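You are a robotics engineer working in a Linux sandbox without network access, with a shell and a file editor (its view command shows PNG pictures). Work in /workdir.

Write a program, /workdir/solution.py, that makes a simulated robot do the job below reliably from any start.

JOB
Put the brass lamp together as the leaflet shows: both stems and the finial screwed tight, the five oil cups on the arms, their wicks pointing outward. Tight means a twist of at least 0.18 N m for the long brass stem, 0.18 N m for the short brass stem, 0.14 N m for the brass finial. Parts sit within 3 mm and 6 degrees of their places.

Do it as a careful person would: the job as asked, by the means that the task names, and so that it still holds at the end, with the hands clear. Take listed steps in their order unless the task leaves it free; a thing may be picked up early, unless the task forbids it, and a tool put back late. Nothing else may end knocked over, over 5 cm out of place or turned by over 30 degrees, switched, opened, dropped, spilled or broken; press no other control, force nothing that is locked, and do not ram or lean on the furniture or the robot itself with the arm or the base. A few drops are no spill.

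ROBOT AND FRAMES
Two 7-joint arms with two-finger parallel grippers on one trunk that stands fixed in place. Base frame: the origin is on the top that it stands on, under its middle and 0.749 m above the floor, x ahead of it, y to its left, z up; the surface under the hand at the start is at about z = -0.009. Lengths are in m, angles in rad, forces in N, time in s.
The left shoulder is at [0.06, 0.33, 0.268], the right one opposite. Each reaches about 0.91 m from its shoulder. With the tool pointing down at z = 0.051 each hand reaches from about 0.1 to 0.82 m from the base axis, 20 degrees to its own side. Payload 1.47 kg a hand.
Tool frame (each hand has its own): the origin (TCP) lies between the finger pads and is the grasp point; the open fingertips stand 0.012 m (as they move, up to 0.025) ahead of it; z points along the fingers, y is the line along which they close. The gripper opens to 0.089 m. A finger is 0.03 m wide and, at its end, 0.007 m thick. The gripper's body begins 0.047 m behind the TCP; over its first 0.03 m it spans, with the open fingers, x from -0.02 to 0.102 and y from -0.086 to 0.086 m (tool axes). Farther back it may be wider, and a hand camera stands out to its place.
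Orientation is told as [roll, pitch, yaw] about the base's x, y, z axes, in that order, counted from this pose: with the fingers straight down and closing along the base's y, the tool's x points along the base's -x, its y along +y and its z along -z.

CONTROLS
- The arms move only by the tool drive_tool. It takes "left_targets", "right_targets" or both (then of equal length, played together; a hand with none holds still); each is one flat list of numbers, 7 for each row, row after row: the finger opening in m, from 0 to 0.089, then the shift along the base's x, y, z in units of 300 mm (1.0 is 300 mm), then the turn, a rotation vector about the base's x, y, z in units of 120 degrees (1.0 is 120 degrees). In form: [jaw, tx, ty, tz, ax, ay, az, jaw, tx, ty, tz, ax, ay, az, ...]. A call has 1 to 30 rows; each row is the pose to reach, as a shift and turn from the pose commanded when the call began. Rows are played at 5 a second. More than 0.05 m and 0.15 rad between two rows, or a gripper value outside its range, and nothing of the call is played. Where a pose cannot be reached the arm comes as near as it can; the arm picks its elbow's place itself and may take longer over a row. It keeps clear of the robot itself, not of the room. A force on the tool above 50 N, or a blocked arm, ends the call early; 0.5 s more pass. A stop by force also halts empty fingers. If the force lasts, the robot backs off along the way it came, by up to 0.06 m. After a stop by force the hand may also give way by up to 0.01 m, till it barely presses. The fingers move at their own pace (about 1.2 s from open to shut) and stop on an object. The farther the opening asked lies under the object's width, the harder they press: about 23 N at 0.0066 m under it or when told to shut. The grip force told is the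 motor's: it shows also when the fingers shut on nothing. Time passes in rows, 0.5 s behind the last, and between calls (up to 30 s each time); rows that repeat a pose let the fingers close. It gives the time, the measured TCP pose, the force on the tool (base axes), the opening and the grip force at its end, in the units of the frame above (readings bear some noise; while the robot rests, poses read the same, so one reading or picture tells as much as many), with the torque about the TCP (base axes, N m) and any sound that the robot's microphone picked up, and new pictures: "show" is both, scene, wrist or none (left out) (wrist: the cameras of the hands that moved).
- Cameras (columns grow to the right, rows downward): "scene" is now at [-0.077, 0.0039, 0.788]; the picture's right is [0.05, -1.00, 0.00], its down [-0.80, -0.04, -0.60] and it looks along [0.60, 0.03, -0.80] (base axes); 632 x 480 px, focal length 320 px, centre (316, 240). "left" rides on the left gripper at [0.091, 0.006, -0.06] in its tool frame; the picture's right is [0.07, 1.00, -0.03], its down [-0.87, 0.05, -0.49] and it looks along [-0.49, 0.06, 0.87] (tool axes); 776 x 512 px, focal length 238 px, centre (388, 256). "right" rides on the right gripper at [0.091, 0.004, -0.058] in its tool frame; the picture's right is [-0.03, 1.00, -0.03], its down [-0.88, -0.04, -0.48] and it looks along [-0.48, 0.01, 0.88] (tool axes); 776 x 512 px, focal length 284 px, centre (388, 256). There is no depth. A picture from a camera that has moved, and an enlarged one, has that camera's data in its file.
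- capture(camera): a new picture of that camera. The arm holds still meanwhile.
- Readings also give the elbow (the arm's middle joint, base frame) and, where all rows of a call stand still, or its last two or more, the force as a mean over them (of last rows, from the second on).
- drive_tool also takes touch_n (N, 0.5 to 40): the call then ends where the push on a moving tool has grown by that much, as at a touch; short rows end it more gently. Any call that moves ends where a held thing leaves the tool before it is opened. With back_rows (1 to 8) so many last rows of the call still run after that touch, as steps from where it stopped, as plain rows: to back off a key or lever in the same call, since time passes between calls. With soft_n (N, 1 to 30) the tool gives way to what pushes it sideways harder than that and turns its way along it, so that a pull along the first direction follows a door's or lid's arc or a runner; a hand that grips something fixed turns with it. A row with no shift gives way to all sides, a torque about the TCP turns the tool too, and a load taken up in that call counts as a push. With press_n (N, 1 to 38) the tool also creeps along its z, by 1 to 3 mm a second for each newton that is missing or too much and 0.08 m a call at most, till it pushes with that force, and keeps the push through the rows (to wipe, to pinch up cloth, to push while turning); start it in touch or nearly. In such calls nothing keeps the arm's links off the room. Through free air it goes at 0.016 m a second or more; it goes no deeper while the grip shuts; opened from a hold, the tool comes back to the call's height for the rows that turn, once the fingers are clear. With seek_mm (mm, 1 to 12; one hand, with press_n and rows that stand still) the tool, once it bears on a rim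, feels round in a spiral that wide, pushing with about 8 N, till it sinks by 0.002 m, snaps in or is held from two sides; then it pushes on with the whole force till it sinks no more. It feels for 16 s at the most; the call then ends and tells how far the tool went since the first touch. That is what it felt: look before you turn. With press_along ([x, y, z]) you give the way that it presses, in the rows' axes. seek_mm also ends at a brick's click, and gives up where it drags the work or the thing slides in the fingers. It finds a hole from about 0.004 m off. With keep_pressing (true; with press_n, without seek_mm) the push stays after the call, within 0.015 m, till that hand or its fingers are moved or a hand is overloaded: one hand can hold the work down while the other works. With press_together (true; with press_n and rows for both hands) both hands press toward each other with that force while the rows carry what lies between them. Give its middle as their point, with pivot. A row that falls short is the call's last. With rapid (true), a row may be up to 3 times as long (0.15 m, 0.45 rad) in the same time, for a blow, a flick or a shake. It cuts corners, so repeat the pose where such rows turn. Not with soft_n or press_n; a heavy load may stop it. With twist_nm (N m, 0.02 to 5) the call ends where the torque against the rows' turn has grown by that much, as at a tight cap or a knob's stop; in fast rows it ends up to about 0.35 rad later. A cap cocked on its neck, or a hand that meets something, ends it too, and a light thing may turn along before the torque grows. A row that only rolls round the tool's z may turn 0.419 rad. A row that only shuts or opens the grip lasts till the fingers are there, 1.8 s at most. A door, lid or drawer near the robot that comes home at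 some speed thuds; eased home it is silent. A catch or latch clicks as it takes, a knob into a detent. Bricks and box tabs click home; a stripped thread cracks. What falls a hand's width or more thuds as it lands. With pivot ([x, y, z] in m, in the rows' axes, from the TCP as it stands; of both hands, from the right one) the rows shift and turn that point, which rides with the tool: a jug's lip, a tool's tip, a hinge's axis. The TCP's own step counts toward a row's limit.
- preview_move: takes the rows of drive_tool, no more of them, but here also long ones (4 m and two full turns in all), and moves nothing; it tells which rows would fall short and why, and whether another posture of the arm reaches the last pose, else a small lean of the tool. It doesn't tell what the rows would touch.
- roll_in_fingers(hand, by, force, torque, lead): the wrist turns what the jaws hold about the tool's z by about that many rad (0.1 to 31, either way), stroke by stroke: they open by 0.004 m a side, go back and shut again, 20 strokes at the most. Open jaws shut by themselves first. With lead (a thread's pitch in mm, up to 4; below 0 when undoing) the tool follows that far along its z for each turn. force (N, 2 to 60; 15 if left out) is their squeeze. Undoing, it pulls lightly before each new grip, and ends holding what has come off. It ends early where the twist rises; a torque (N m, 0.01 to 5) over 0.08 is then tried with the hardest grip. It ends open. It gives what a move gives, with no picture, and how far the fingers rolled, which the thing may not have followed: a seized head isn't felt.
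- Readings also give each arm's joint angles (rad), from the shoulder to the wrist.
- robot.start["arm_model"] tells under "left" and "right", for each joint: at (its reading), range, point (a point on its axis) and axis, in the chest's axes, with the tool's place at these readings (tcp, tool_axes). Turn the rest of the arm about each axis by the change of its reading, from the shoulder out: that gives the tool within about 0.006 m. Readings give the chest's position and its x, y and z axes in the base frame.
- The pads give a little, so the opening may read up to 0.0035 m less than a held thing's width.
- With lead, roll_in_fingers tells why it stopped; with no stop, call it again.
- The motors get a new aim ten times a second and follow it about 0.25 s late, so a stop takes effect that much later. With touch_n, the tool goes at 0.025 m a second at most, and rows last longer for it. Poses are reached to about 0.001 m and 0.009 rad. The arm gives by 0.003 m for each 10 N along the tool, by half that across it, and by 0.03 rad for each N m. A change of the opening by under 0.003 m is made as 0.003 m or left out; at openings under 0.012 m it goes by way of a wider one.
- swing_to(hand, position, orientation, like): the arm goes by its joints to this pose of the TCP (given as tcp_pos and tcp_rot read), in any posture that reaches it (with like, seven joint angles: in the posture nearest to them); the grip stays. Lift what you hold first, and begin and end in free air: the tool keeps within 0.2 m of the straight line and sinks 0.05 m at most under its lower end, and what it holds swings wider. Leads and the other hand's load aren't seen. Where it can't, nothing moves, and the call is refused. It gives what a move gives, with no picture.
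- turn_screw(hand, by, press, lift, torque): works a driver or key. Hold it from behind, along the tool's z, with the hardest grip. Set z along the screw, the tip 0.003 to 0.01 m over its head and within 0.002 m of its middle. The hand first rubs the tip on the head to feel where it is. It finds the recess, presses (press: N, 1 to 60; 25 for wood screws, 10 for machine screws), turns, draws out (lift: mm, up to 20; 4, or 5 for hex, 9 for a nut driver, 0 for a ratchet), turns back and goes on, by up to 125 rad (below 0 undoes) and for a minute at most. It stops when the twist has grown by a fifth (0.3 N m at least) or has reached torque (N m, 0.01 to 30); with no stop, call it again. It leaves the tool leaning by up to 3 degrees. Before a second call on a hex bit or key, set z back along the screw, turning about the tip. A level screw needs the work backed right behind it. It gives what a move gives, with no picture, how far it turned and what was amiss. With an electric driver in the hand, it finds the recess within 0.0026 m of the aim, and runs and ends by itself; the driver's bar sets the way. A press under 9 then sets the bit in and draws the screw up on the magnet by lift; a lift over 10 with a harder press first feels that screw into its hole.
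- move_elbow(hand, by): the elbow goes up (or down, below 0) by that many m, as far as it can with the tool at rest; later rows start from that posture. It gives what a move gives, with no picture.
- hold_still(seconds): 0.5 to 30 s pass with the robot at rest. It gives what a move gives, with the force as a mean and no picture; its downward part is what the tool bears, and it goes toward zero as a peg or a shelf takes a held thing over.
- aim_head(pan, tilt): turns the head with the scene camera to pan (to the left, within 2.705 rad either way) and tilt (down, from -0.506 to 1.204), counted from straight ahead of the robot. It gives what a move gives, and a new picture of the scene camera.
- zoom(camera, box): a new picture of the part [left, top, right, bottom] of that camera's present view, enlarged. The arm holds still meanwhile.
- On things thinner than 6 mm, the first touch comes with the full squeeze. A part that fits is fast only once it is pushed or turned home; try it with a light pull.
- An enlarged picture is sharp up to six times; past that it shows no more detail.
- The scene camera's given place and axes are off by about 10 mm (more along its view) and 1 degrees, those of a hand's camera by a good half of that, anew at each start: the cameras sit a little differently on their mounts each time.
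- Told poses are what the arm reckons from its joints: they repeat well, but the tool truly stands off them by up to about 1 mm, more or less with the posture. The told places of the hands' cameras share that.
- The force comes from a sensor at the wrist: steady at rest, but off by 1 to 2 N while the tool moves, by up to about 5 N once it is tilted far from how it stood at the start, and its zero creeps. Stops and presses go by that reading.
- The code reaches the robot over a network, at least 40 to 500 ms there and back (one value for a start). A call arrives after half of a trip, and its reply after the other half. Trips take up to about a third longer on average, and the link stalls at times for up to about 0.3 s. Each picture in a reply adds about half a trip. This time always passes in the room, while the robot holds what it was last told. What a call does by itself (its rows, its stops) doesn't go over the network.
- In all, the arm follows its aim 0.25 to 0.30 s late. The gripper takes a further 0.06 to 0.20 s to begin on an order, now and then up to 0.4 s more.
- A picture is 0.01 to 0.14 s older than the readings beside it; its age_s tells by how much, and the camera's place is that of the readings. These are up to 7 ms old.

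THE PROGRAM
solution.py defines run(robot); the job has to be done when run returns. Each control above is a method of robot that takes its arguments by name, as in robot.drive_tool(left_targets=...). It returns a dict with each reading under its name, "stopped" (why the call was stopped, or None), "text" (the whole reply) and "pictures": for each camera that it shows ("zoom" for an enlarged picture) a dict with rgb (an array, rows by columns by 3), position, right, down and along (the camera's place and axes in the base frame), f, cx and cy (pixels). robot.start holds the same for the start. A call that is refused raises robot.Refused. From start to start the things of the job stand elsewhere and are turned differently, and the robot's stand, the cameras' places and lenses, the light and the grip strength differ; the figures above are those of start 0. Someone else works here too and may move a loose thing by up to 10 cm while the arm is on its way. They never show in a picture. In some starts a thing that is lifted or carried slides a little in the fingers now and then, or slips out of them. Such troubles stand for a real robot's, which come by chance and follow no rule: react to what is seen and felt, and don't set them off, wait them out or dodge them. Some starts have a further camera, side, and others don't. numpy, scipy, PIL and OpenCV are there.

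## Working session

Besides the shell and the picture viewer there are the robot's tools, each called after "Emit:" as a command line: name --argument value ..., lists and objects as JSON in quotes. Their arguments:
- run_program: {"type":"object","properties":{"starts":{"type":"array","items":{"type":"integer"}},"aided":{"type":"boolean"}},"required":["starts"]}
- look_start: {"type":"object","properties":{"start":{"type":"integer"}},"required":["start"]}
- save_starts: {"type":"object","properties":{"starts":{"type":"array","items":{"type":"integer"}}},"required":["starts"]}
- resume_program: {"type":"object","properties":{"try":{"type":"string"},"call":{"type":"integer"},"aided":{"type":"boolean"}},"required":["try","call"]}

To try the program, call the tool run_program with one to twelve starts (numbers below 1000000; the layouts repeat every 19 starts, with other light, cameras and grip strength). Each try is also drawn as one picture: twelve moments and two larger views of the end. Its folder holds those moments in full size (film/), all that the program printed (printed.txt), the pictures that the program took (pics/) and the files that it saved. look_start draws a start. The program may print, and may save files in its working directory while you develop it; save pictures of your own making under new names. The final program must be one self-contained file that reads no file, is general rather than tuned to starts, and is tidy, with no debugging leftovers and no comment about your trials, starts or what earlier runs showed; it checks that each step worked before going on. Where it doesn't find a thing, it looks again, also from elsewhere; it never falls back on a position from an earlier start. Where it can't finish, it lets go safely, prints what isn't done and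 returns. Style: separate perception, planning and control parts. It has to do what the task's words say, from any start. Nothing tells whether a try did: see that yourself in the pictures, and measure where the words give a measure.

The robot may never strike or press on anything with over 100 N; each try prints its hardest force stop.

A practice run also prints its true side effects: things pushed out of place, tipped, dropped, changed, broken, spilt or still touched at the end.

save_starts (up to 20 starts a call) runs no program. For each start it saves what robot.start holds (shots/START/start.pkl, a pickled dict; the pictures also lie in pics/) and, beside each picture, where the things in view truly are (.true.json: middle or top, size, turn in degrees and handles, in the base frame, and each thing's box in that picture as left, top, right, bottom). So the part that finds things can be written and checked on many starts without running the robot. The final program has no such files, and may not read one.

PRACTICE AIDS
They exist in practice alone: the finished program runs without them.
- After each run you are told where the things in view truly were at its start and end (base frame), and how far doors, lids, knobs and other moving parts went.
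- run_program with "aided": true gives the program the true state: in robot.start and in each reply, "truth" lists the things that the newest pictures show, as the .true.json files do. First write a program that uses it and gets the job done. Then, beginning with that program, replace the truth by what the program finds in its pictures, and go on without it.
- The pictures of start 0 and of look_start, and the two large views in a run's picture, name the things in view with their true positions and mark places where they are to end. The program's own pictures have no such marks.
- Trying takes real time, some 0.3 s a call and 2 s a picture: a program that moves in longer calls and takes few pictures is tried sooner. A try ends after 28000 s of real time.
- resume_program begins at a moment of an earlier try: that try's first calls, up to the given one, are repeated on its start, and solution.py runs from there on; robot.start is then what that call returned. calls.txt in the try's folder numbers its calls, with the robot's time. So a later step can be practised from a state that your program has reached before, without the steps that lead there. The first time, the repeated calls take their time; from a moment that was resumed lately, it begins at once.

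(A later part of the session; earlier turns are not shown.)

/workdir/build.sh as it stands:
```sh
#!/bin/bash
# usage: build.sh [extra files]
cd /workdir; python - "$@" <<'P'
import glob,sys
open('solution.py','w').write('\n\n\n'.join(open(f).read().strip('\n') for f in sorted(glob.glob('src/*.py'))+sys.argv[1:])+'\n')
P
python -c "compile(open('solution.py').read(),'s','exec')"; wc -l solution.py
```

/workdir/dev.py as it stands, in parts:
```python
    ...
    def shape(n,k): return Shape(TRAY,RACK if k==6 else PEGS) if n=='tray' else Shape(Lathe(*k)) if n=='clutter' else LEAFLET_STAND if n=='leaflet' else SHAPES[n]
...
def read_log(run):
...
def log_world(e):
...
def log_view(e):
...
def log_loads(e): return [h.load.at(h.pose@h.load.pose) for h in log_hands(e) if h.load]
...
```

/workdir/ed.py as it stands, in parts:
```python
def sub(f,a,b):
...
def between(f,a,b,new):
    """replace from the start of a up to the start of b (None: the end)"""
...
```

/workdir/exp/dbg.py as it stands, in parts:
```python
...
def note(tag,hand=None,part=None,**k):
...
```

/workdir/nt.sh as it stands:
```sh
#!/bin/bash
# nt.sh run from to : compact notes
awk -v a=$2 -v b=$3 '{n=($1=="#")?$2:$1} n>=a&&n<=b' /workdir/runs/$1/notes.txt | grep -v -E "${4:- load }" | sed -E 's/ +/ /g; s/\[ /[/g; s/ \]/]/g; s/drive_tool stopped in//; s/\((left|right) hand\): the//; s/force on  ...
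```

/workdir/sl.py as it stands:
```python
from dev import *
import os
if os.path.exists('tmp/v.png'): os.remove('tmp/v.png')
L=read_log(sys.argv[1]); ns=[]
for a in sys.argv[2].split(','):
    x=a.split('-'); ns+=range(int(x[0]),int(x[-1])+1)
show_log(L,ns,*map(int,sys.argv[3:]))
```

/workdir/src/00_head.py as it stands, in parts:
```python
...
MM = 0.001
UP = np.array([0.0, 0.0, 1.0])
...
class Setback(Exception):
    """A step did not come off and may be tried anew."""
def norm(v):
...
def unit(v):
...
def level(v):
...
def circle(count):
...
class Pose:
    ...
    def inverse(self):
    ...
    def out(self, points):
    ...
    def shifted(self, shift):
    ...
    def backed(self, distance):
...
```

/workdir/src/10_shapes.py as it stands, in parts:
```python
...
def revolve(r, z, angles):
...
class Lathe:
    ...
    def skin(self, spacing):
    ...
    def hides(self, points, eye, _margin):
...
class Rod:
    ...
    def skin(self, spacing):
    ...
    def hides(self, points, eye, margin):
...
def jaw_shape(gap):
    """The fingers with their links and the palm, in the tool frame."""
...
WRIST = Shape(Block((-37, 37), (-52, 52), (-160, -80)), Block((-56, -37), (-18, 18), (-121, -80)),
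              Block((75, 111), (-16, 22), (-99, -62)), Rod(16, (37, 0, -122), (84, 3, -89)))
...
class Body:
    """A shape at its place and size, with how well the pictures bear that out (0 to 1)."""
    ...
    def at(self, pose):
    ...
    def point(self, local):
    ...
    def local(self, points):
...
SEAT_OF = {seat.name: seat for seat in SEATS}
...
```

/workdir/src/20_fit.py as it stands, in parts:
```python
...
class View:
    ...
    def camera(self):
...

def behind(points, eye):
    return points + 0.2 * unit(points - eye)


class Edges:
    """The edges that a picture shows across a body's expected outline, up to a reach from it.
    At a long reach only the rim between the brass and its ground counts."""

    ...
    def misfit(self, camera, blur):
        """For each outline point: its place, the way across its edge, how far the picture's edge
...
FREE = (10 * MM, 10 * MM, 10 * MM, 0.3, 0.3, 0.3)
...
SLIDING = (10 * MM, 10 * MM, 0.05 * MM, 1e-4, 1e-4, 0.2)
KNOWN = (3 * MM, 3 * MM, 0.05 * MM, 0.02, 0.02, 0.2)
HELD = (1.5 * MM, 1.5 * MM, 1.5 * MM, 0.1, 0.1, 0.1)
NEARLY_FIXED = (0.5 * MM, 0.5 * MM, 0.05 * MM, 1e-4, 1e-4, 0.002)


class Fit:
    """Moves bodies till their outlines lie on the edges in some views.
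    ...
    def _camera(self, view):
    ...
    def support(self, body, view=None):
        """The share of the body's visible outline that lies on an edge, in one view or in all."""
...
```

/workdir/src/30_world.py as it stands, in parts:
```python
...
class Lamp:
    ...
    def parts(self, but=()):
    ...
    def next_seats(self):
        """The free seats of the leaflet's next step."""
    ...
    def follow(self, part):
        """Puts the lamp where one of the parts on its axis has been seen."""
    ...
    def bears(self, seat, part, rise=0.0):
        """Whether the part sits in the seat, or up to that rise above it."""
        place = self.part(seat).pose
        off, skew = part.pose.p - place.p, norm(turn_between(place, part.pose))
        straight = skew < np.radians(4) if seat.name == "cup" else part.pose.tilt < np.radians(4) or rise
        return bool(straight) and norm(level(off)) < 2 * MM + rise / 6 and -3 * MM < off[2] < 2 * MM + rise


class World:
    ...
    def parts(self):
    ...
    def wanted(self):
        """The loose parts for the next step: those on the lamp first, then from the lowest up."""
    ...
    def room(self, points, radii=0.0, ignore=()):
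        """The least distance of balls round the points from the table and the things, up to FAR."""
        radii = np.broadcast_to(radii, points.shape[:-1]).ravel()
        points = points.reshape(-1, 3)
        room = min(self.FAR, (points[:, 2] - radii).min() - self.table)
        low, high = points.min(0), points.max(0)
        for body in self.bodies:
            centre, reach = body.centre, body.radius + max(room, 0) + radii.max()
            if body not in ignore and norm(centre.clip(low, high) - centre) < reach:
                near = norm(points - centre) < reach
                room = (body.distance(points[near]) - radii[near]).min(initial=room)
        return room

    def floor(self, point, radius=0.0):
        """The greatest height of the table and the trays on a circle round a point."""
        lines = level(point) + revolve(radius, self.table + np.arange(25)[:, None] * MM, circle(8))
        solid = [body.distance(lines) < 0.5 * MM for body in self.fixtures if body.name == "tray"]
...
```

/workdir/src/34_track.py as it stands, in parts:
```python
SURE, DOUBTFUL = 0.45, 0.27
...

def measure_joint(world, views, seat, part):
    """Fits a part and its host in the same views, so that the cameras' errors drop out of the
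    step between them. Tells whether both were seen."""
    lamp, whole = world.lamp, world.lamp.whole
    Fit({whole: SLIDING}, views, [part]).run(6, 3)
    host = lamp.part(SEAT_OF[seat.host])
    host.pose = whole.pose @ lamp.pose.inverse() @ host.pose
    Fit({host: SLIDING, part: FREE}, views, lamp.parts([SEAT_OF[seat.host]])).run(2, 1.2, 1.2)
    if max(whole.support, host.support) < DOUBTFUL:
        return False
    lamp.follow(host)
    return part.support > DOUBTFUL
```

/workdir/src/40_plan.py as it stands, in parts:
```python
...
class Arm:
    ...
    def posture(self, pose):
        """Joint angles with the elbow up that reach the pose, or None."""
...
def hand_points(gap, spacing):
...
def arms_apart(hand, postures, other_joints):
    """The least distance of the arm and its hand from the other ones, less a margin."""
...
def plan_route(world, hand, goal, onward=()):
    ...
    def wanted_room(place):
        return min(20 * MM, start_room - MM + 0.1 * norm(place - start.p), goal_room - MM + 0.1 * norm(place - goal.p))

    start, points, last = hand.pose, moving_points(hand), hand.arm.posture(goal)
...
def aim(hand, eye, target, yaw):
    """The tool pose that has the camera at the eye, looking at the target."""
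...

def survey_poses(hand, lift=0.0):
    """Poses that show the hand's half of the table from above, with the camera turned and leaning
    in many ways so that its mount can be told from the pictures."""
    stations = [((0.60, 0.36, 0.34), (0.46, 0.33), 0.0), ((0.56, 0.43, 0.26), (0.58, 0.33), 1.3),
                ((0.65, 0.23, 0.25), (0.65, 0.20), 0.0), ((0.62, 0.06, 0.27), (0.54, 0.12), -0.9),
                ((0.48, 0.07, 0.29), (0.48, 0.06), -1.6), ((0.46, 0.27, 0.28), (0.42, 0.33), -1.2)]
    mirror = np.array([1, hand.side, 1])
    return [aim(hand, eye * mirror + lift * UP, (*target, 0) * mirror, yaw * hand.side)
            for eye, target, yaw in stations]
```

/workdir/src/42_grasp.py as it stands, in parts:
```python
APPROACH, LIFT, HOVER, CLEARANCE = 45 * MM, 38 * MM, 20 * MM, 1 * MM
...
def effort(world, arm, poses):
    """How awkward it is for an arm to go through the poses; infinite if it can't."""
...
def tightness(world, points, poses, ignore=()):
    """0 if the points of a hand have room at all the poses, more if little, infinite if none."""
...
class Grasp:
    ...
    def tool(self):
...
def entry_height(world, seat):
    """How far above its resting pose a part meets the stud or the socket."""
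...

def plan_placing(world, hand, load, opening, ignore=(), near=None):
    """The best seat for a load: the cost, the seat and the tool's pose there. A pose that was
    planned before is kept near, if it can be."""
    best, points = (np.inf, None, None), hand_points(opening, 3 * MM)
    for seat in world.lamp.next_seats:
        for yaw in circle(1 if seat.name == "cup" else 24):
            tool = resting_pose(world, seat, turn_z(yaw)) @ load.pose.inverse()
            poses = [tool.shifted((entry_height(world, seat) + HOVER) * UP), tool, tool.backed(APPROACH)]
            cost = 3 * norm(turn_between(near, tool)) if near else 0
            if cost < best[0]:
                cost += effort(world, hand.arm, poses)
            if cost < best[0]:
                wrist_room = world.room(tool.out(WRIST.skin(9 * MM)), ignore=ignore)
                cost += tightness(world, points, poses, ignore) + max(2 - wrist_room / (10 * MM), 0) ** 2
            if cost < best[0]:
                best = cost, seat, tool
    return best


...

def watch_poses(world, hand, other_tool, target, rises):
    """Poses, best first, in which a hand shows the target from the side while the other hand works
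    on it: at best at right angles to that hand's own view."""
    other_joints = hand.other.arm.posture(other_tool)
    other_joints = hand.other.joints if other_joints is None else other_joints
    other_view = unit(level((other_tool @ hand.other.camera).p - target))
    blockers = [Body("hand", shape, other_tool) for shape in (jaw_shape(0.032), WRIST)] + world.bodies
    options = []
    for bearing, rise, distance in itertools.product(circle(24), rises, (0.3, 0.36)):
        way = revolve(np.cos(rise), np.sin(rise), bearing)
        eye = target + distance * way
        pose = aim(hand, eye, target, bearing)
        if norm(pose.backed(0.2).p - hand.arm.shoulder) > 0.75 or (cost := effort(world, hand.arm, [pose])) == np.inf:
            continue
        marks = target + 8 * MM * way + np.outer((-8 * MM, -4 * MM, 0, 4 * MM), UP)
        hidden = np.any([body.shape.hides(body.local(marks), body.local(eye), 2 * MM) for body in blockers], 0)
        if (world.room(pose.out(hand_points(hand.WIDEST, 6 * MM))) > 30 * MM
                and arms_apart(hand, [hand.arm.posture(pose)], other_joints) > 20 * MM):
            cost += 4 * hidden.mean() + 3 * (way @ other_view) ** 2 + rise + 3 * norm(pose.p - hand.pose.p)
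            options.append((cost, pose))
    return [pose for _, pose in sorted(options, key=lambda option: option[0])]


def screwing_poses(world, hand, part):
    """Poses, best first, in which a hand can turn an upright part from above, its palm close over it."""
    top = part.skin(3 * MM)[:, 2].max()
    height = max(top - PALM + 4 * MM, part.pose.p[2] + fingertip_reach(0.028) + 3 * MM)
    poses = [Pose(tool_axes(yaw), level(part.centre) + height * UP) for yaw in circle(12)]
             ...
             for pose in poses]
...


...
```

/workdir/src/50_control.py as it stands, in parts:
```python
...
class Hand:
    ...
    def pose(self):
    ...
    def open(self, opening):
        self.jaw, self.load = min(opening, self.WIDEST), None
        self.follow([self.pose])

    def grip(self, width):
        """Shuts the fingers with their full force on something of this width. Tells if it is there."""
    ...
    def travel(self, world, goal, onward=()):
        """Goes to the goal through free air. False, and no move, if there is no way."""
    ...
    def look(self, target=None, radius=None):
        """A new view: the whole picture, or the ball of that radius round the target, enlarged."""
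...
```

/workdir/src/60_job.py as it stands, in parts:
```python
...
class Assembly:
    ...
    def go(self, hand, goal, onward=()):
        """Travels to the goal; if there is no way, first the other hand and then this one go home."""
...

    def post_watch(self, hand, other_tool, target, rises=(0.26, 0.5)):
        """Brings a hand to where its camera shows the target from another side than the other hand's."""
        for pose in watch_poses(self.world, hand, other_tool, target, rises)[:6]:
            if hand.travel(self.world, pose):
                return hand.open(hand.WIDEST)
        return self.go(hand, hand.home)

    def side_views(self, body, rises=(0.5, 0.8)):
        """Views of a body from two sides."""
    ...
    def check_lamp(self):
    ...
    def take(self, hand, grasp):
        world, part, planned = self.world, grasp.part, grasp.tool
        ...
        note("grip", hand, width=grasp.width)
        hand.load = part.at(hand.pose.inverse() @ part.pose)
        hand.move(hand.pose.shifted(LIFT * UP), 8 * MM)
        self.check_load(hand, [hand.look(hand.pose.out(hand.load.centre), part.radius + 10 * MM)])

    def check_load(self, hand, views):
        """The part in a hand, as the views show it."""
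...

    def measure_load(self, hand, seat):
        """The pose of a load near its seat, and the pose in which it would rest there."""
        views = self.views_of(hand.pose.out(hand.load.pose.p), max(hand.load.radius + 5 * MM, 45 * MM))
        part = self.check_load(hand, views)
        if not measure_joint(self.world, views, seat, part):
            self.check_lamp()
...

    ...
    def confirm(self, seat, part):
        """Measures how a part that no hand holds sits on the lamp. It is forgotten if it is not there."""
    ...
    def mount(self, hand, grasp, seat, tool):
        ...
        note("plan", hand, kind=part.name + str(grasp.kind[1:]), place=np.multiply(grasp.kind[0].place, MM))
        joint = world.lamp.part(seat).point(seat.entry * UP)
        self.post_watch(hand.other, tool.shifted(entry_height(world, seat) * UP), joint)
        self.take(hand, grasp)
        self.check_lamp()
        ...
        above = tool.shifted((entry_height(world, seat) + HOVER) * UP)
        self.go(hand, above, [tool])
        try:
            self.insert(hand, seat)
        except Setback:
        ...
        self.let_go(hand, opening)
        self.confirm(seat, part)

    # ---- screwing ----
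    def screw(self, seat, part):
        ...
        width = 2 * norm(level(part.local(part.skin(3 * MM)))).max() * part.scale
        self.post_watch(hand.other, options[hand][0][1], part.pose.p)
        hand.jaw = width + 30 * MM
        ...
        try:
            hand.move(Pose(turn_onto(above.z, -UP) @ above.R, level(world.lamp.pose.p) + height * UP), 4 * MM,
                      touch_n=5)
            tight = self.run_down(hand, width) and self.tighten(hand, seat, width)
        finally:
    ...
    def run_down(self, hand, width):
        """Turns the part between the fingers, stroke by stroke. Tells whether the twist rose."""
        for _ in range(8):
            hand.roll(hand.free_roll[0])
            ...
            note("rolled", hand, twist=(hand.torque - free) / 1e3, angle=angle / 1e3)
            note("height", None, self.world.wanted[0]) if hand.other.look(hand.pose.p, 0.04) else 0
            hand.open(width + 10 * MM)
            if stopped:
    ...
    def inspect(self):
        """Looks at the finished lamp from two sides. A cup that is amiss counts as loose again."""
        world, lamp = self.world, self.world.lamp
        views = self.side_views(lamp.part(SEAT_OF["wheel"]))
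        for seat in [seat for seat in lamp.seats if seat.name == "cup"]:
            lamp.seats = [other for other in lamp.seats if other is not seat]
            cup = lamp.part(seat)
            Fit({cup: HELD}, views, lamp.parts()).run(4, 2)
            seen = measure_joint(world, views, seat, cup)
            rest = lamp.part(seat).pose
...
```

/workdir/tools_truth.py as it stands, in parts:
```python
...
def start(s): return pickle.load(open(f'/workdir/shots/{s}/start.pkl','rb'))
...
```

```bash
cd /workdir && ./nt.sh 019_start13 340 385 'height' | cut -c1-200 | head -30; python sl.py 019_start13 348-363 4 400
```

```text
 343 645 confirm <finial s0.69 t0.3 T[595 91 233] t0 y34 e[0.2 -2.5 0.5]> off=[-0.27 -0.97 1.98] turn=[0.32 0.04 -1.26]
 343 645 plan l p[595.7 90.3 252.] F[0.5 0.9 -0.4] g57.3/0 kind=cup(-30, 9) place=[0. 0. 25.4]
 349 671 look l p[465.9 333.7 76.9] F[0.3 0.7 -0.3] g46.3/0 <cup s0.69 t47.0 T[455 350 8] t47 y-63> moved=[-0.05 0.13 0.01]
 350 675 down l p[459.9 342.4 32.9] F[0.2 0.9 -0.3] g46.3/0 short=0.26
 351 676 grip l p[459.7 342.1 32.8] F[0.3 0.9 -0.3] g32.3/24 width=32.26
 353 678 load l p[459.1 342. 70.3] F[0.3 1. -0.8] g32.3/25 <cup s0.73 t47.3 T[455 350 45] t47 y-63> moved=[1.38 0.49 -0.99]
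 357 684 load l p[597.4 34.4 262.9] F[0.5 0.9 -0.8] g32.3/25 <cup s0.68 t0.2 T[597 22 239] t1 y-89> moved=[-0.8 -0.45 0.35]
 357 684 joint l p[597.4 34.4 262.9] F[0.5 0.9 -0.8] g32.3/25 <cup s0.70 t0.2 T[597 22 239] t1 y-89> off=[0.94 0.07 31.21] turn=[-0.14 0.13 0.01]
 360 686 load l p[596.9 34.5 246.5] F[0.6 1.1 -0.7] g32.3/25 <cup s0.78 t1.7 T[597 22 223] t1 y-89> moved=[-0.65 0.35 -1.02]
 360 686 joint l p[596.9 34.5 246.5] F[0.6 1.1 -0.7] g32.3/25 <cup s0.78 t7.3 T[597 22 223] t1 y-89> off=[0.04 0.24 15.05] turn=[-0.64 7.25 -1.3]
 363 688 load l p[591.5 33. 246.8] F[0.7 1. -1.] g32.3/24 <cup s0.43 t0.3 T[595 21 223] t7 y-88> moved=[0.32 3.25 0.35]
 363 688 joint l p[591.5 33. 246.8] F[0.7 1. -1.] g32.3/24 <cup s0.42 t4.6 T[595 21 223] t7 y-88> off=[1.83 -0.64 14.66] turn=[-1.3 4.52 -31.95]
 366 692 load l p[585.1 28. 246.7] F[0.8 1.1 -1.] g32.3/25 <cup s0.65 t11.9 T[596 20 223] t12 y-56> moved=[0.02 -3. -2.5]
 366 692 joint l p[585.1 28. 246.7] F[0.8 1.1 -1.] g32.3/25 <cup s0.64 t11.9 T[596 20 223] t12 y-56> off=[-1.33 -0.63 15.83] turn=[5.17 -10.8 19.9]
 369 694 load l p[594.1 33.4 246.8] F[0.5 1. -0.9] g32.3/25 <cup s0.59 t0.9 T[597 21 224] t1 y-76> moved=[-0.33 -0.05 -1.47]
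 369 694 joint l p[594.1 33.4 246.8] F[0.5 1. -0.9] g32.3/25 <cup s0.60 t0.8 T[597 21 224] t1 y-76> off=[-1.17 -0.89 15.82] turn=[-0.76 -0.08 1.07]
 372 696 load l p[595.1 33.7 245.5] F[0.7 1. -1.2] g32.3/25 <cup s0.58 t0.5 T[598 22 222] t0 y-77> moved=[-0.11 -0.17 -0.77]
 372 696 joint l p[595.1 33.7 245.5] F[0.7 1. -1.2] g32.3/25 <cup s0.60 t0.8 T[598 22 222] t0 y-77> off=[-0.22 0.03 14.15] turn=[0.77 -0.17 -1.49]
 375 698 load l p[595.4 33.3 247.] F[0.7 1.1 -0.9] g32.3/25 <cup s0.57 t0.7 T[599 21 223] t1 y-75> moved=[0.58 -0.41 -0.95]
 375 698 joint l p[595.4 33.3 247.] F[0.7 1.1 -0.9] g32.3/25 <cup s0.60 t0.7 T[599 21 223] t1 y-75> off=[0.39 -0.75 15.41] turn=[-0.63 0.27 6.84]
 378 700 load l p[594.9 33.2 246.8] F[0.6 0.9 -1.2] g32.3/25 <cup s0.69 t0.9 T[597 21 223] t0 y-82> moved=[-0.63 -0.59 -1.05]
 378 700 joint l p[594.9 33.2 246.8] F[0.6 0.9 -1.2] g32.3/25 <cup s0.72 t0.7 T[597 21 223] t0 y-82> off=[-1.68 -0.6 15.69] turn=[0.52 0.54 7.43]
 381 702 load l p[597.4 33.9 245.9] F[0.7 0.8 -0.7] g32.3/24 <cup s0.75 t5.3 T[598 22 222] t1 y-89> moved=[0.48 -2.17 0.08]
 381 702 joint l p[597.4 33.9 245.9] F[0.7 0.8 -0.7] g32.3/24 <cup s0.77 t8.1 T[598 22 222] t1 y-89> off=[-6.36 -0.22 14.59] turn=[-1.73 7.95 -2.83]
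 384 705 load l p[597.4 33.4 246.8] F[0.5 0.8 -0.9] g32.3/25 <cup s0.67 t6.7 T[602 22 223] t8 y-87> moved=[-0.54 3.37 -0.93]
 384 705 joint l p[597.4 33.4 246.8] F[0.5 0.8 -0.9] g32.3/25 <cup s0.71 t7.1 T[602 22 223] t8 y-87> off=[7. 0.27 15.26] turn=[1.14 -7.03 -0.93]
```

View /workdir/tmp/v.png

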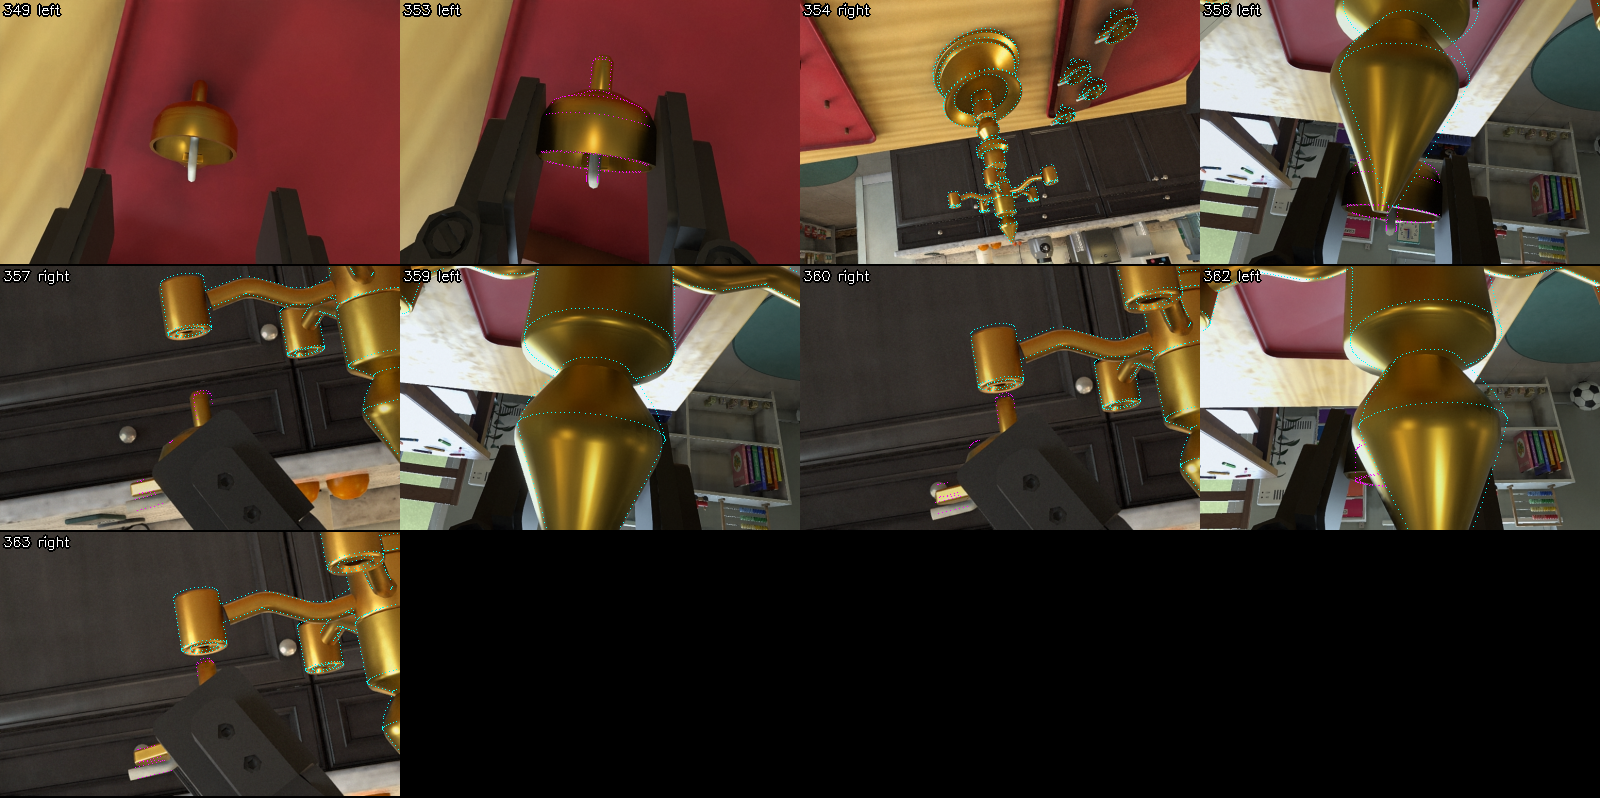

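```bash
cd /workdir && cat > tmp/q4.py <<'E'
from dev import *
for run in ('019_start29','019_start13'):
  L=read_log(run)
  N=[int(l.split()[0]) for l in open('runs/%s/notes.txt'%run) if ' confirm ' in l or ' joint ' in l]
  for n in N:
    if n>340: break
    e=L[n]; w=log_world(e); V=[log_view(L[k]) for k in (n-1,n) if k in L]; seat=w.lamp.next_seats[0]
    part=(log_loads(e) or w.wanted)[0]
    if part.name=='cup': break
    Fit({part: HELD}, V, w.lamp.parts()).run(5, 3)
    lamp, whole = w.lamp, w.lamp.whole
    Fit({whole: SLIDING}, V, [part]).run(6, 3)
    host = lamp.part(SEAT_OF[seat.host]); host.pose = whole.pose @ lamp.pose.inverse() @ host.pose; p0=host.pose.p
    f=Fit({host: SLIDING, part: FREE}, V, lamp.parts([SEAT_OF[seat.host]])).run(2, 1.2, 1.2)
    d=(host.pose.p-p0)*1e3
    if norm(d)>.7 or host.support<.45: print(n,part.name,len(V),'whole %.2f host %.2f'%(whole.support,host.support),d.round(1),[x.count for x in f.edges if x.body is host])
E
python tmp/q4.py
```

```text
82 long stem 2 whole 0.69 host 0.55 [-0.9  0.3  0. ] [33, 25]
91 long stem 2 whole 0.66 host 0.52 [-0.7  0.4  0. ] [38, 96]
94 long stem 2 whole 0.66 host 0.53 [-0.6  0.6  0. ] [43, 96]
97 long stem 2 whole 0.62 host 0.58 [-1.   0.3 -0. ] [65, 137]
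101 long stem 2 whole 0.67 host 0.00 [ 0.  0. -0.] []
106 long stem 2 whole 0.66 host 0.73 [ 1.6 -1.   0. ] [30]
137 long stem 2 whole 0.67 host 0.71 [ 1.1 -1.   0. ] [41]
142 long stem 2 whole 0.69 host 0.63 [ 1.4 -0.9  0. ] [45]
180 collar 2 whole 0.73 host 0.72 [-0.7  0.3  0. ] [224, 254]
198 short stem 2 whole 0.65 host 0.65 [0.2 0.9 0. ] [48, 131]
201 short stem 2 whole 0.70 host 0.75 [0.2 0.7 0. ] [120, 141]
204 short stem 2 whole 0.70 host 0.74 [0.1 0.7 0. ] [118, 152]
207 short stem 2 whole 0.70 host 0.73 [0.1 0.7 0. ] [124, 152]
210 short stem 2 whole 0.71 host 0.76 [0.  0.8 0. ] [107, 169]
214 short stem 2 whole 0.67 host 0.62 [-0.3  0.7 -0. ] [139]
295 finial 2 whole 0.70 host 0.73 [-1.  -0.1 -0. ] [91, 159]
298 finial 2 whole 0.71 host 0.73 [-0.9 -0.1 -0. ] [105, 163]
301 finial 2 whole 0.70 host 0.73 [-0.9 -0.  -0. ] [111, 162]
304 finial 2 whole 0.69 host 0.69 [-0.9 -0.1 -0. ] [149, 198]
308 finial 2 whole 0.69 host 0.50 [-0.5  1.3 -0. ] [11, 11]
313 finial 2 whole 0.67 host 0.66 [0.  1.1 0. ] [12, 134]
68 long stem 2 whole 0.74 host 0.50 [-0.7 -1.2  0. ] [24, 29]
71 long stem 2 whole 0.65 host 0.52 [-0.1 -1.   0. ] [89, 39]
74 long stem 2 whole 0.66 host 0.56 [-0.3 -1.3  0. ] [86, 46]
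77 long stem 2 whole 0.66 host 0.55 [-0.4 -1.1  0. ] [87, 46]
84 long stem 2 whole 0.72 host 0.00 [ 0.  0. -0.] []
143 collar 2 whole 0.63 host 0.67 [-0.6  0.4  0. ] [214, 244]
162 short stem 2 whole 0.72 host 0.68 [-0.1 -1.1  0. ] [48, 47]
165 short stem 2 whole 0.71 host 0.69 [ 0.2 -0.9  0. ] [121, 151]
168 short stem 2 whole 0.72 host 0.71 [ 0.1 -0.8  0. ] [117, 151]
175 short stem 2 whole 0.72 host 0.72 [-1.2 -2.5  0. ] [30]
181 short stem 2 whole 0.69 host 0.65 [-0.2 -0.7 -0. ] [131]
212 short stem 2 whole 0.69 host 0.67 [-0.2 -0.8 -0. ] [135]
255 finial 1 whole 0.80 host 0.73 [-1.2 -1.2 -0. ] [25]
257 finial 1 whole 0.74 host 0.72 [-0.9 -0.6  0. ] [144]
259 finial 1 whole 0.74 host 0.73 [-0.9 -0.7  0. ] [148]
261 finial 1 whole 0.74 host 0.73 [-0.9 -0.7  0. ] [155]
263 finial 1 whole 0.73 host 0.72 [-1.  -0.7  0. ] [149]
265 finial 1 whole 0.73 host 0.71 [-1.  -0.9  0. ] [175]
268 finial 1 whole 0.73 host 0.47 [ 0.2  1.2 -0. ] [20]
273 finial 2 whole 0.61 host 0.51 [-0.4 -1.   0. ] [137, 13]
323 finial 2 whole 0.62 host 0.54 [-0.3 -0.9  0. ] [140]
328 finial 2 whole 0.61 host 0.56 [-0.3 -1.   0. ] [156]
```

```bash
cd /workdir && cat > tmp/e1.py <<'E'
from ed import *
sub('20_fit.py','''HELD = (1.5 * MM, 1.5 * MM, 1.5 * MM, 0.1, 0.1, 0.1)
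''','''HELD = (1.5 * MM, 1.5 * MM, 1.5 * MM, 0.1, 0.1, 0.1)
UNTURNED = (0.3 * MM, 0.3 * MM, 0.3 * MM, 1e-4, 1e-4, 1e-4)
''')
sub('20_fit.py','''def behind(points, eye):
    return points + 0.2 * unit(points - eye)
''','''def behind(points, eye):
    return points + 0.2 * unit(points - eye)


def hidden_share(points, eye, bodies):
    return np.any([body.shape.hides(body.local(points), body.local(eye), 2 * MM) for body in bodies], 0).mean()
''')
between('20_fit.py','''        for body in self.bodies:
            body.support = self.support(body)''',None,'''        for body in self.bodies:
            weights = self.weights(body)
            body.support = float(weights.sum() / (len(weights) + 5))
        return self

    def weights(self, body):
        """How surely each point of the body's visible outline lies on an edge."""
        return np.concatenate([[], *[edges.misfit(self._camera(edges.view), 0.5 * MM)[3]
                                     for edges in self.edges if edges.body is body]])
''')
between('34_track.py','def measure_joint',None,'''def measure_joint(world, views, seat, part, doubt=FREE):
    """Fits a part and its host in the same views, so that the cameras' errors drop out of the
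    step between them. If little of the host shows, the whole lamp stands in for it. Tells
    whether both were seen."""
    lamp, whole = world.lamp, world.lamp.whole
    Fit({whole: SLIDING}, views, [part]).run(6, 3)
    host = lamp.part(SEAT_OF[seat.host])
    host.pose = whole.pose @ lamp.pose.inverse() @ host.pose
    guess = host.at(host.pose)
    fit = Fit({host: SLIDING, part: doubt}, views, lamp.parts([SEAT_OF[seat.host]])).run(2, 1.2, 1.2)
    if max(whole.support, host.support) < DOUBTFUL:
        return False
    lamp.follow(host if fit.weights(host).sum() > 40 else guess)
    return part.support > DOUBTFUL
''')
sub('30_world.py','''norm(level(off)) < 2 * MM + rise / 6 and -3 * MM < off[2] < 2 * MM + rise''','''norm(level(off)) < 4 * MM and -3 * MM < off[2] < 2.2 * MM + rise''')
sub('40_plan.py','''        return min(20 * MM, start_room - MM + 0.1 * norm(place - start.p), goal_room - MM + 0.1 * norm(place - goal.p))
''','''        return min(20 * MM, *[min(room, 0.7 * room) - 0.5 * MM + 0.2 * max(norm(place - end.p) - 50 * MM, 0)
                              for end, room in ((start, start_room), (goal, goal_room))])
''')
sub('42_grasp.py','''                cost += tightness(world, points, poses, ignore) + max(2 - wrist_room / (10 * MM), 0) ** 2
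''','''                cost += tightness(world, points, poses, ignore) + max(2 - wrist_room / (10 * MM), 0) ** 2
                cost += 5 * load_hidden(world, hand, load, poses[0].shifted(-HOVER * UP))
''')
sub('42_grasp.py','''def plan_placing(''','''def load_hidden(world, hand, load, tool):
    """The share of a load that the lamp hides from the camera of the hand that holds it."""
    return hidden_share(tool.out(load.skin(6 * MM)), tool.out(hand.camera.p), world.lamp.parts())


def plan_placing(''')
between('42_grasp.py','def watch_poses','def screwing_poses','''def watch_poses(world, hand, other_tool, target, rises):
    """Poses, best first, in which a hand shows the target from the side while the other hand works
    on it: at best at right angles to that hand's own view."""
    other_joints = hand.other.arm.posture(other_tool)
    other_joints = hand.other.joints if other_joints is None else other_joints
    other_view = unit(level((other_tool @ hand.other.camera).p - target))
    blockers = [Body("hand", shape, other_tool) for shape in (jaw_shape(0.032), WRIST)] + world.bodies
    options = []
    for bearing, rise, distance in itertools.product(circle(24), rises, (0.24, 0.3, 0.36, 0.42)):
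        way = revolve(np.cos(rise), np.sin(rise), bearing)
        eye = target + distance * way
        pose = aim(hand, eye, target, bearing)
        if norm(pose.backed(0.2).p - hand.arm.shoulder) > 0.75 or (cost := effort(world, hand.arm, [pose])) == np.inf:
            continue
        apart = arms_apart(hand, [hand.arm.posture(pose)], other_joints)
        if apart > 20 * MM and world.room(pose.out(hand_points(hand.WIDEST, 6 * MM))) > 30 * MM:
            marks = target + 8 * MM * way + np.outer((-8 * MM, -4 * MM, 0, 4 * MM), UP)
            cost += 4 * hidden_share(marks, eye, blockers) + 3 * (way @ other_view) ** 2 + rise + 3 * distance
            options.append((cost + max(2 - apart / (40 * MM), 0) + 3 * norm(pose.p - hand.pose.p) ** 0.5, pose))
    return [pose for _, pose in sorted(options, key=lambda option: option[0])]


''')
between('60_job.py','    def post_watch','    def survey','''    def post_watch(self, hand, other_tool, target, rises=(0.26, 0.5)):
        """Brings a hand to where its camera shows the target from another side than the other hand's."""
        for pose in watch_poses(self.world, hand, other_tool, target, rises)[:6]:
            if norm(pose.p - hand.pose.p) < 20 * MM or hand.travel(self.world, pose):
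                return hand.open(hand.WIDEST)
        return self.go(hand, hand.home)

''')
sub('50_control.py','''        self.jaw, self.load = min(opening, self.WIDEST), None
        self.follow([self.pose])
''','''        self.jaw, self.load = min(opening, self.WIDEST), None
        if abs(self.gap - self.jaw) > 1.5 * MM:
            self.follow([self.pose])
''')
between('60_job.py','''        part = self.check_load(hand, views)
        if not measure_joint''','''        hand.load = part.at(hand.pose.inverse() @ part.pose)
        rest =''','''        if load_hidden(self.world, hand, hand.load, hand.pose) > 0.5 and hand.holds:
            part, doubt = hand.load.at(hand.pose @ hand.load.pose), UNTURNED
        else:
            part, doubt = self.check_load(hand, views), FREE
        if not measure_joint(self.world, views, seat, part, doubt):
            self.check_lamp()
            if not measure_joint(self.world, views, seat, part, doubt):
                raise Setback(f"the place of the {seat.name} is not in sight")
''')
sub('60_job.py','''        joint = world.lamp.part(seat).point(seat.entry * UP)
        self.post_watch(hand.other, tool.shifted(entry_height(world, seat) * UP), joint)
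        self.take(hand, grasp)''','''        self.watch_joint(hand, seat, tool)
        self.take(hand, grasp)''')
sub('60_job.py','''        self.go(hand, above, [tool])
        try:''','''        self.go(hand, above, [tool])
        self.watch_joint(hand, seat, tool)
        try:''')
sub('60_job.py','''    def measure_load(self''','''    def watch_joint(self, hand, seat, tool):
        """Has the other hand look at the stud or socket that this one works on."""
        joint = self.world.lamp.part(seat).point(seat.entry * UP)
        self.post_watch(hand.other, tool.shifted(entry_height(self.world, seat) * UP), joint)

    def measure_load(self''')
between('60_job.py','''        self.post_watch(hand.other, options[hand][0][1], part.pose.p)''','''        self.confirm(seat, part)
        above, first''','''        poses = [pose for cost, pose in options[hand] if cost < np.inf]
        if not poses:
            raise Setback(f"no hand gets over the {seat.name}")
        self.post_watch(hand.other, poses[0], part.pose.p)
        hand.jaw = width + 30 * MM
        if not any(hand.travel(world, pose.backed(HOVER), [pose]) for pose in poses[:4]):
            self.go(hand, poses[0].backed(HOVER), poses[:1])
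        self.post_watch(hand.other, hand.pose, part.pose.p)
''')
sub('60_job.py','level(world.lamp.pose.p) + height * UP), 4 * MM,\n                      touch_n=5)','level(part.pose.p) + height * UP), 4 * MM, touch_n=5)')
sub('60_job.py','for _ in range(8):','for _ in range(14):')
sub('60_job.py','''            note("height", None, self.world.wanted[0]) if hand.other.look(hand.pose.p, 0.04) else 0
''','')
between('60_job.py','''        """Looks at the finished lamp from two sides.''','''        for seat in [seat for seat in lamp.seats if''','''        """Looks at the finished lamp from two sides. A cup that is amiss counts as loose again."""
        world, lamp, views = self.world, self.world.lamp, []
        middle = lamp.part(SEAT_OF["finial"]).pose.p
        for hand in self.hands:
            self.go(hand.other, hand.other.home)
            self.post_watch(hand, hand.other.pose, middle, (0.75, 1.0))
            views.append(hand.look(middle, 0.1))
''')
E
python tmp/e1.py 2>&1 | tail -3; PYTHONPATH=. python tmp/e1.py; ./build.sh exp/dbg.py
```

```text
2185 solution.pyTraceback (most recent call last):
  File "/workdir/tmp/e1.py", line 15, in <module>
    between('20_fit.py','''        for body in self.bodies:
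    ~~~~~~~^^^^^^^^^^^^^^^^^^^^^^^^^^^^^^^^^^^^^^^^^^^^^^^^
                body.support = self.support(body)''',None,'''        for body in self.bodies:
                ^^^^^^^^^^^^^^^^^^^^^^^^^^^^^^^^^^^^^^^^^^^^^^^^^^^^^^^^^^^^^^^^^^^^^^^^^^^^^
    ...<7 lines>...
                                         for edges in self.edges if edges.body is body]])
                                         ^^^^^^^^^^^^^^^^^^^^^^^^^^^^^^^^^^^^^^^^^^^^^^^^
    ''')
    ^^^^
  File "/workdir/ed.py", line 7, in between
    s=open(f).read(); assert s.count(a)==1,(f,a,s.count(a)); i=s.index(a); j=s.index(b,i+1) if b else len(s); open(f,'w').write(s[:i]+new+s[j:])
                             ^^^^^^^^^^^^^
AssertionError: ('/workdir/src/20_fit.py', '        for body in self.bodies:\n            body.support = self.support(body)', 0)
```

```bash
cd /workdir && python - <<'E'
f='src/20_fit.py'; s=open(f).read()
a='UNTURNED = (0.3 * MM, 0.3 * MM, 0.3 * MM, 1e-4, 1e-4, 1e-4)\n'; s=s.replace(a+a,a)
b='''

def hidden_share(points, eye, bodies):
    return np.any([body.shape.hides(body.local(points), body.local(eye), 2 * MM) for body in bodies], 0).mean()
'''
s=s.replace(b+b,b); open(f,'w').write(s); print(s.count(a),s.count('def hidden_share'))
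E
./build.sh exp/dbg.py
```

```text
1 1
2180 solution.py
```

Emit:
run_program --starts '[22,0,2,7]' --aided true

```text
start 22: the program crashed; ended at 680 s after 370 calls; force stops 0; side effects: brass cup1 is still touched; picture: runs/020_start22/film.png
truly, at the start (base frame, m): brass lamp foot middle [0.49, 0.024, 0.025], turned -168.0 degrees; brass drip dish middle [0.462, -0.324, 0.003], turned 36.0 degrees; brass collar middle [0.573, -0.352, 0.0], turned -33.0 degrees; brass arm wheel middle [0.593, 0.308, 0.002], turned -48.0 degrees; brass oil cup middle [0.675, 0.2, 0.012], turned -80.0 degrees; brass oil cup middle [0.619, 0.224, 0.012], turned -80.0 degrees; brass oil cup middle [0.575, 0.182, 0.012], turned -80.0 degrees; brass oil cup middle [0.519, 0.206, 0.012], turned -80.0 degrees; brass oil cup middle [0.454, 0.246, 0.004], turned -179.0 degrees; long brass stem middle [0.401, -0.119, 0.005], turned 3.0 degrees; short brass stem middle [0.506, -0.115, 0.003], turned 72.0 degrees; brass finial middle [0.538, -0.241, 0.005], turned 19.0 degrees; red cup tray middle [0.559, 0.271, 0.0], turned 100.0 degrees; teal t-shirt middle [0.344, 0.555, 0.022], its own corners (two of the hem, then the upper outer ends) [[0.349, 0.634, -0.008], [0.349, 0.561, -0.008], [0.241, 0.518, -0.009], [0.427, 0.6, -0.009]], the middle of its top edge [0.312, 0.475, -0.005], 20% lying open; brass lamp leaflet middle [0.224, 0.128, 0.123], turned 78.0 degrees; red stem tray middle [0.532, -0.305, -0.003], turned 73.0 degrees
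truly, at the end (base frame, m): brass lamp foot middle [0.489, 0.022, 0.025], turned -173.0 degrees; brass drip dish middle [0.49, 0.022, 0.039], turned 32.0 degrees; brass collar middle [0.489, 0.023, 0.112], turned -22.0 degrees; brass arm wheel middle [0.495, 0.022, 0.169], turned -90.0 degrees; brass oil cup middle [0.675, 0.2, 0.05], turned -80.0 degrees; brass oil cup middle [0.619, 0.224, 0.012], turned -80.0 degrees; brass oil cup middle [0.575, 0.182, 0.012], turned -80.0 degrees; brass oil cup middle [0.519, 0.206, 0.012], turned -80.0 degrees; brass oil cup middle [0.552, 0.022, 0.181], turned 1.0 degrees; long brass stem middle [0.489, 0.022, 0.089], turned -143.0 degrees; short brass stem middle [0.489, 0.022, 0.154], turned -145.0 degrees; brass finial middle [0.489, 0.022, 0.204], turned -109.0 degrees; red cup tray middle [0.559, 0.271, 0.0], turned 100.0 degrees; brass lamp leaflet middle [0.224, 0.128, 0.123], turned 78.0 degrees
Setback: the collar is no longer where it was.
solution.py:544: RuntimeWarning: invalid value encountered in log2
  level = int(np.clip(np.log2(step) + 0.4, 0, 3))
Traceback (most recent call last):
  File "solution.py", line 2139, in run
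    job.work()
    ~~~~~~~~^^
  File "solution.py", line 2131, in work
    self.advance()
    ~~~~~~~~~~~~^^
  File "solution.py", line 2116, in advance
    self.mount(*plan)
    ~~~~~~~~~~^^^^^^^
  File "solution.py", line 1989, in mount
    self.check_lamp()
    ~~~~~~~~~~~~~~~^^
  File "solution.py", line 1852, in check_lamp
    locate_lamp(self.world, [hand.look() for hand in self.hands])
    ~~~~~~~~~~~^^^^^^^^^^^^^^^^^^^^^^^^^^^^^^^^^^^^^^^^^^^^^^^^^^
  File "solution.py", line 1127, in locate_lamp
    whole = best_fit(lamp.whole, map(lamp.pose.shifted, shifts), SLIDING, views, world.loose, (18, 10, 5, 2))
  File "solution.py", line 1117, in best_fit
    Fit({trials[-1]: doubt}, views, others).run(*reaches)
    ~~~~~~~~~~~~~~~~~~~~~~~~~~~~~~~~~~~~~~~~~~~^^^^^^^^^^
  File "solution.py", line 711, in run
    self.edges = self._find_edges(reach)
                 ~~~~~~~~~~~~~~~~^^^^^^^
  File "solution.py", line 688, in _find_edges
    found.append(Edges(body, view, camera, others, reach))
                 ~~~~~^^^^^^^^^^^^^^^^^^^^^^^^^^^^^^^^^^^
  File "solution.py", line 599, in __init__
    lines = np.array([view.sample(line + side * self.step * along[:, None], self.step)
                      ~~~~~~~~~~~^^^^^^^^^^^^^^^^^^^^^^^^^^^^^^^^^^^^^^^^^^^^^^^^^^^^^
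  File "solution.py", line 544, in sample
    level = int(np.clip(np.log2(step) + 0.4, 0, 3))
ValueError: cannot convert float NaN to integer

start 0: the program ran to its end; ended at 914 s after 405 calls; force stops 0; side effects: none; picture: runs/020_start0/film.png
truly, at the start (base frame, m): brass lamp foot middle [0.546, 0.081, 0.026], turned -154.0 degrees; brass drip dish middle [0.568, -0.218, 0.004], turned 85.0 degrees; brass collar middle [0.693, -0.181, 0.001], turned -13.0 degrees; brass arm wheel middle [0.599, 0.385, 0.003], turned 79.0 degrees; brass oil cup middle [0.675, 0.24, 0.013], turned -97.0 degrees; brass oil cup middle [0.627, 0.28, 0.013], turned -93.0 degrees; brass oil cup middle [0.572, 0.253, 0.013], turned -97.0 degrees; brass oil cup middle [0.524, 0.293, 0.013], turned -97.0 degrees; brass oil cup middle [0.4, 0.264, -0.002], turned 86.0 degrees; long brass stem middle [0.472, -0.063, 0.006], turned -19.0 degrees; short brass stem middle [0.532, -0.121, 0.007], turned -167.0 degrees; brass finial middle [0.69, -0.064, 0.007], turned -17.0 degrees; red cup tray middle [0.583, 0.343, 0.0], turned 83.0 degrees; brass lamp leaflet middle [0.254, 0.036, 0.123], turned 89.0 degrees; red stem tray middle [0.608, -0.189, -0.002], turned 108.0 degrees; teal t-shirt middle [0.279, 0.585, 0.023], its own corners (two of the hem, then the upper outer ends) [[0.268, 0.664, -0.008], [0.283, 0.593, -0.008], [0.185, 0.528, -0.008], [0.351, 0.646, -0.008]], the middle of its top edge [0.264, 0.5, -0.004], 20% lying open
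truly, at the end (base frame, m): brass lamp foot middle [0.547, 0.082, 0.026], turned -173.0 degrees; brass drip dish middle [0.547, 0.082, 0.04], turned 67.0 degrees; brass collar middle [0.548, 0.082, 0.115], turned -20.0 degrees; brass arm wheel middle [0.542, 0.086, 0.173], turned 52.0 degrees; brass oil cup middle [0.568, 0.142, 0.185], turned 70.0 degrees; brass oil cup middle [0.494, 0.048, 0.185], turned -146.0 degrees; brass oil cup middle [0.497, 0.122, 0.185], turned 142.0 degrees; brass oil cup middle [0.564, 0.022, 0.185], turned -74.0 degrees; brass oil cup middle [0.61, 0.081, 0.185], turned -2.0 degrees; long brass stem middle [0.547, 0.082, 0.091], turned 73.0 degrees; short brass stem middle [0.547, 0.082, 0.157], turned 73.0 degrees; brass finial middle [0.547, 0.082, 0.209], turned -140.0 degrees; red cup tray middle [0.581, 0.344, 0.0], turned 83.0 degrees; red stem tray middle [0.608, -0.189, -0.002], turned 108.0 degrees; teal t-shirt middle [0.279, 0.585, 0.023], its own corners (two of the hem, then the upper outer ends) [[0.268, 0.664, -0.008], [0.283, 0.593, -0.008], [0.185, 0.528, -0.008], [0.351, 0.646, -0.008]], the middle of its top edge [0.264, 0.5, -0.004], 20% lying open

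start 2: the program ran to its end; ended at 1042 s after 516 calls; force stops 0; side effects: none; picture: runs/020_start2/film.png
truly, at the start (base frame, m): brass lamp foot middle [0.681, 0.017, 0.027], turned 171.0 degrees; brass drip dish middle [0.5, -0.409, 0.005], turned 73.0 degrees; brass collar middle [0.646, -0.384, 0.002], turned 10.0 degrees; brass arm wheel middle [0.593, 0.298, 0.004], turned 50.0 degrees; brass oil cup middle [0.733, 0.165, 0.013], turned -84.0 degrees; brass oil cup middle [0.676, 0.194, 0.013], turned -84.0 degrees; brass oil cup middle [0.627, 0.154, 0.013], turned -84.0 degrees; brass oil cup middle [0.57, 0.183, 0.013], turned -84.0 degrees; brass oil cup middle [0.508, 0.215, 0.01], turned -145.0 degrees; long brass stem middle [0.457, -0.127, 0.006], turned 156.0 degrees; short brass stem middle [0.527, -0.275, 0.008], turned 80.0 degrees; brass finial middle [0.595, -0.171, 0.003], turned -61.0 degrees; brass lamp leaflet middle [0.257, -0.022, 0.124], turned 87.0 degrees; red cup tray middle [0.617, 0.247, 0.001], turned 96.0 degrees; red stem tray middle [0.56, -0.346, -0.002], turned 101.0 degrees; teal t-shirt middle [0.382, 0.532, 0.023], its own corners (two of the hem, then the upper outer ends) [[0.385, 0.611, -0.007], [0.387, 0.538, -0.008], [0.28, 0.492, -0.008], [0.464, 0.579, -0.008]], the middle of its top edge [0.352, 0.451, -0.004], 20% lying open
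truly, at the end (base frame, m): brass lamp foot middle [0.647, 0.031, 0.027], turned 165.0 degrees; brass drip dish middle [0.647, 0.032, 0.042], turned -141.0 degrees; brass collar middle [0.648, 0.031, 0.118], turned 52.0 degrees; brass arm wheel middle [0.652, 0.035, 0.179], turned -57.0 degrees; brass oil cup middle [0.624, -0.029, 0.19], turned -111.0 degrees; brass oil cup middle [0.701, 0.067, 0.19], turned 34.0 degrees; brass oil cup middle [0.582, 0.035, 0.19], turned 177.0 degrees; brass oil cup middle [0.697, -0.01, 0.19], turned -39.0 degrees; brass oil cup middle [0.631, 0.094, 0.19], turned 105.0 degrees; long brass stem middle [0.647, 0.031, 0.094], turned 13.0 degrees; short brass stem middle [0.647, 0.031, 0.162], turned -24.0 degrees; brass finial middle [0.647, 0.031, 0.215], turned -72.0 degrees; red stem tray middle [0.56, -0.346, -0.002], turned 101.0 degrees; teal t-shirt middle [0.382, 0.532, 0.023], its own corners (two of the hem, then the upper outer ends) [[0.385, 0.611, -0.007], [0.387, 0.538, -0.008], [0.28, 0.492, -0.008], [0.464, 0.579, -0.008]], the middle of its top edge [0.352, 0.451, -0.004], 20% lying open; red cup tray middle [0.617, 0.247, 0.001], turned 96.0 degrees
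Setback: the short stem has slipped out.

start 7: the program ran to its end; ended at 810 s after 473 calls; force stops 0; side effects: none; picture: runs/020_start7/film.png
truly, at the start (base frame, m): brass lamp foot middle [0.584, 0.039, 0.027], turned 93.0 degrees; brass drip dish middle [0.464, -0.284, 0.006], turned -54.0 degrees; brass collar middle [0.578, -0.292, 0.003], turned -6.0 degrees; brass arm wheel middle [0.541, 0.398, 0.006], turned 131.0 degrees; brass oil cup middle [0.642, 0.223, 0.014], turned -84.0 degrees; brass oil cup middle [0.588, 0.251, 0.014], turned -84.0 degrees; brass oil cup middle [0.54, 0.212, 0.014], turned -84.0 degrees; brass oil cup middle [0.485, 0.241, 0.014], turned -84.0 degrees; brass oil cup middle [0.404, 0.225, 0.006], turned 144.0 degrees; long brass stem middle [0.382, -0.083, 0.007], turned -17.0 degrees; short brass stem middle [0.535, -0.175, 0.009], turned 26.0 degrees; brass finial middle [0.592, -0.067, 0.004], turned 32.0 degrees; brass lamp leaflet middle [0.192, -0.063, 0.125], turned 92.0 degrees; red cup tray middle [0.531, 0.303, 0.002], turned 96.0 degrees; red stem tray middle [0.519, -0.264, 0.0], turned 87.0 degrees; teal t-shirt middle [0.246, 0.559, 0.024], its own corners (two of the hem, then the upper outer ends) [[0.239, 0.638, -0.006], [0.25, 0.567, -0.006], [0.149, 0.508, -0.006], [0.321, 0.616, -0.006]], the middle of its top edge [0.225, 0.475, -0.003], 20% lying open
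truly, at the end (base frame, m): brass lamp foot middle [0.585, 0.038, 0.027], turned 86.0 degrees; brass drip dish middle [0.585, 0.039, 0.041], turned 103.0 degrees; brass collar middle [0.585, 0.039, 0.115], turned -12.0 degrees; brass arm wheel middle [0.58, 0.035, 0.173], turned 125.0 degrees; brass oil cup middle [0.602, -0.021, 0.185], turned -73.0 degrees; brass oil cup middle [0.605, 0.097, 0.185], turned 71.0 degrees; brass oil cup middle [0.535, 0.076, 0.185], turned 143.0 degrees; brass oil cup middle [0.533, 0.003, 0.185], turned -145.0 degrees; brass oil cup middle [0.647, 0.038, 0.185], turned -1.0 degrees; long brass stem middle [0.585, 0.038, 0.092], turned 174.0 degrees; short brass stem middle [0.585, 0.038, 0.157], turned -137.0 degrees; brass finial middle [0.585, 0.038, 0.208], turned -88.0 degrees; red cup tray middle [0.53, 0.303, 0.002], turned 96.0 degrees; red stem tray middle [0.519, -0.264, 0.0], turned 87.0 degrees; teal t-shirt middle [0.246, 0.559, 0.024], its own corners (two of the hem, then the upper outer ends) [[0.239, 0.638, -0.006], [0.25, 0.567, -0.006], [0.149, 0.508, -0.006], [0.321, 0.616, -0.006]], the middle of its top edge [0.225, 0.475, -0.003], 20% lying open
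```

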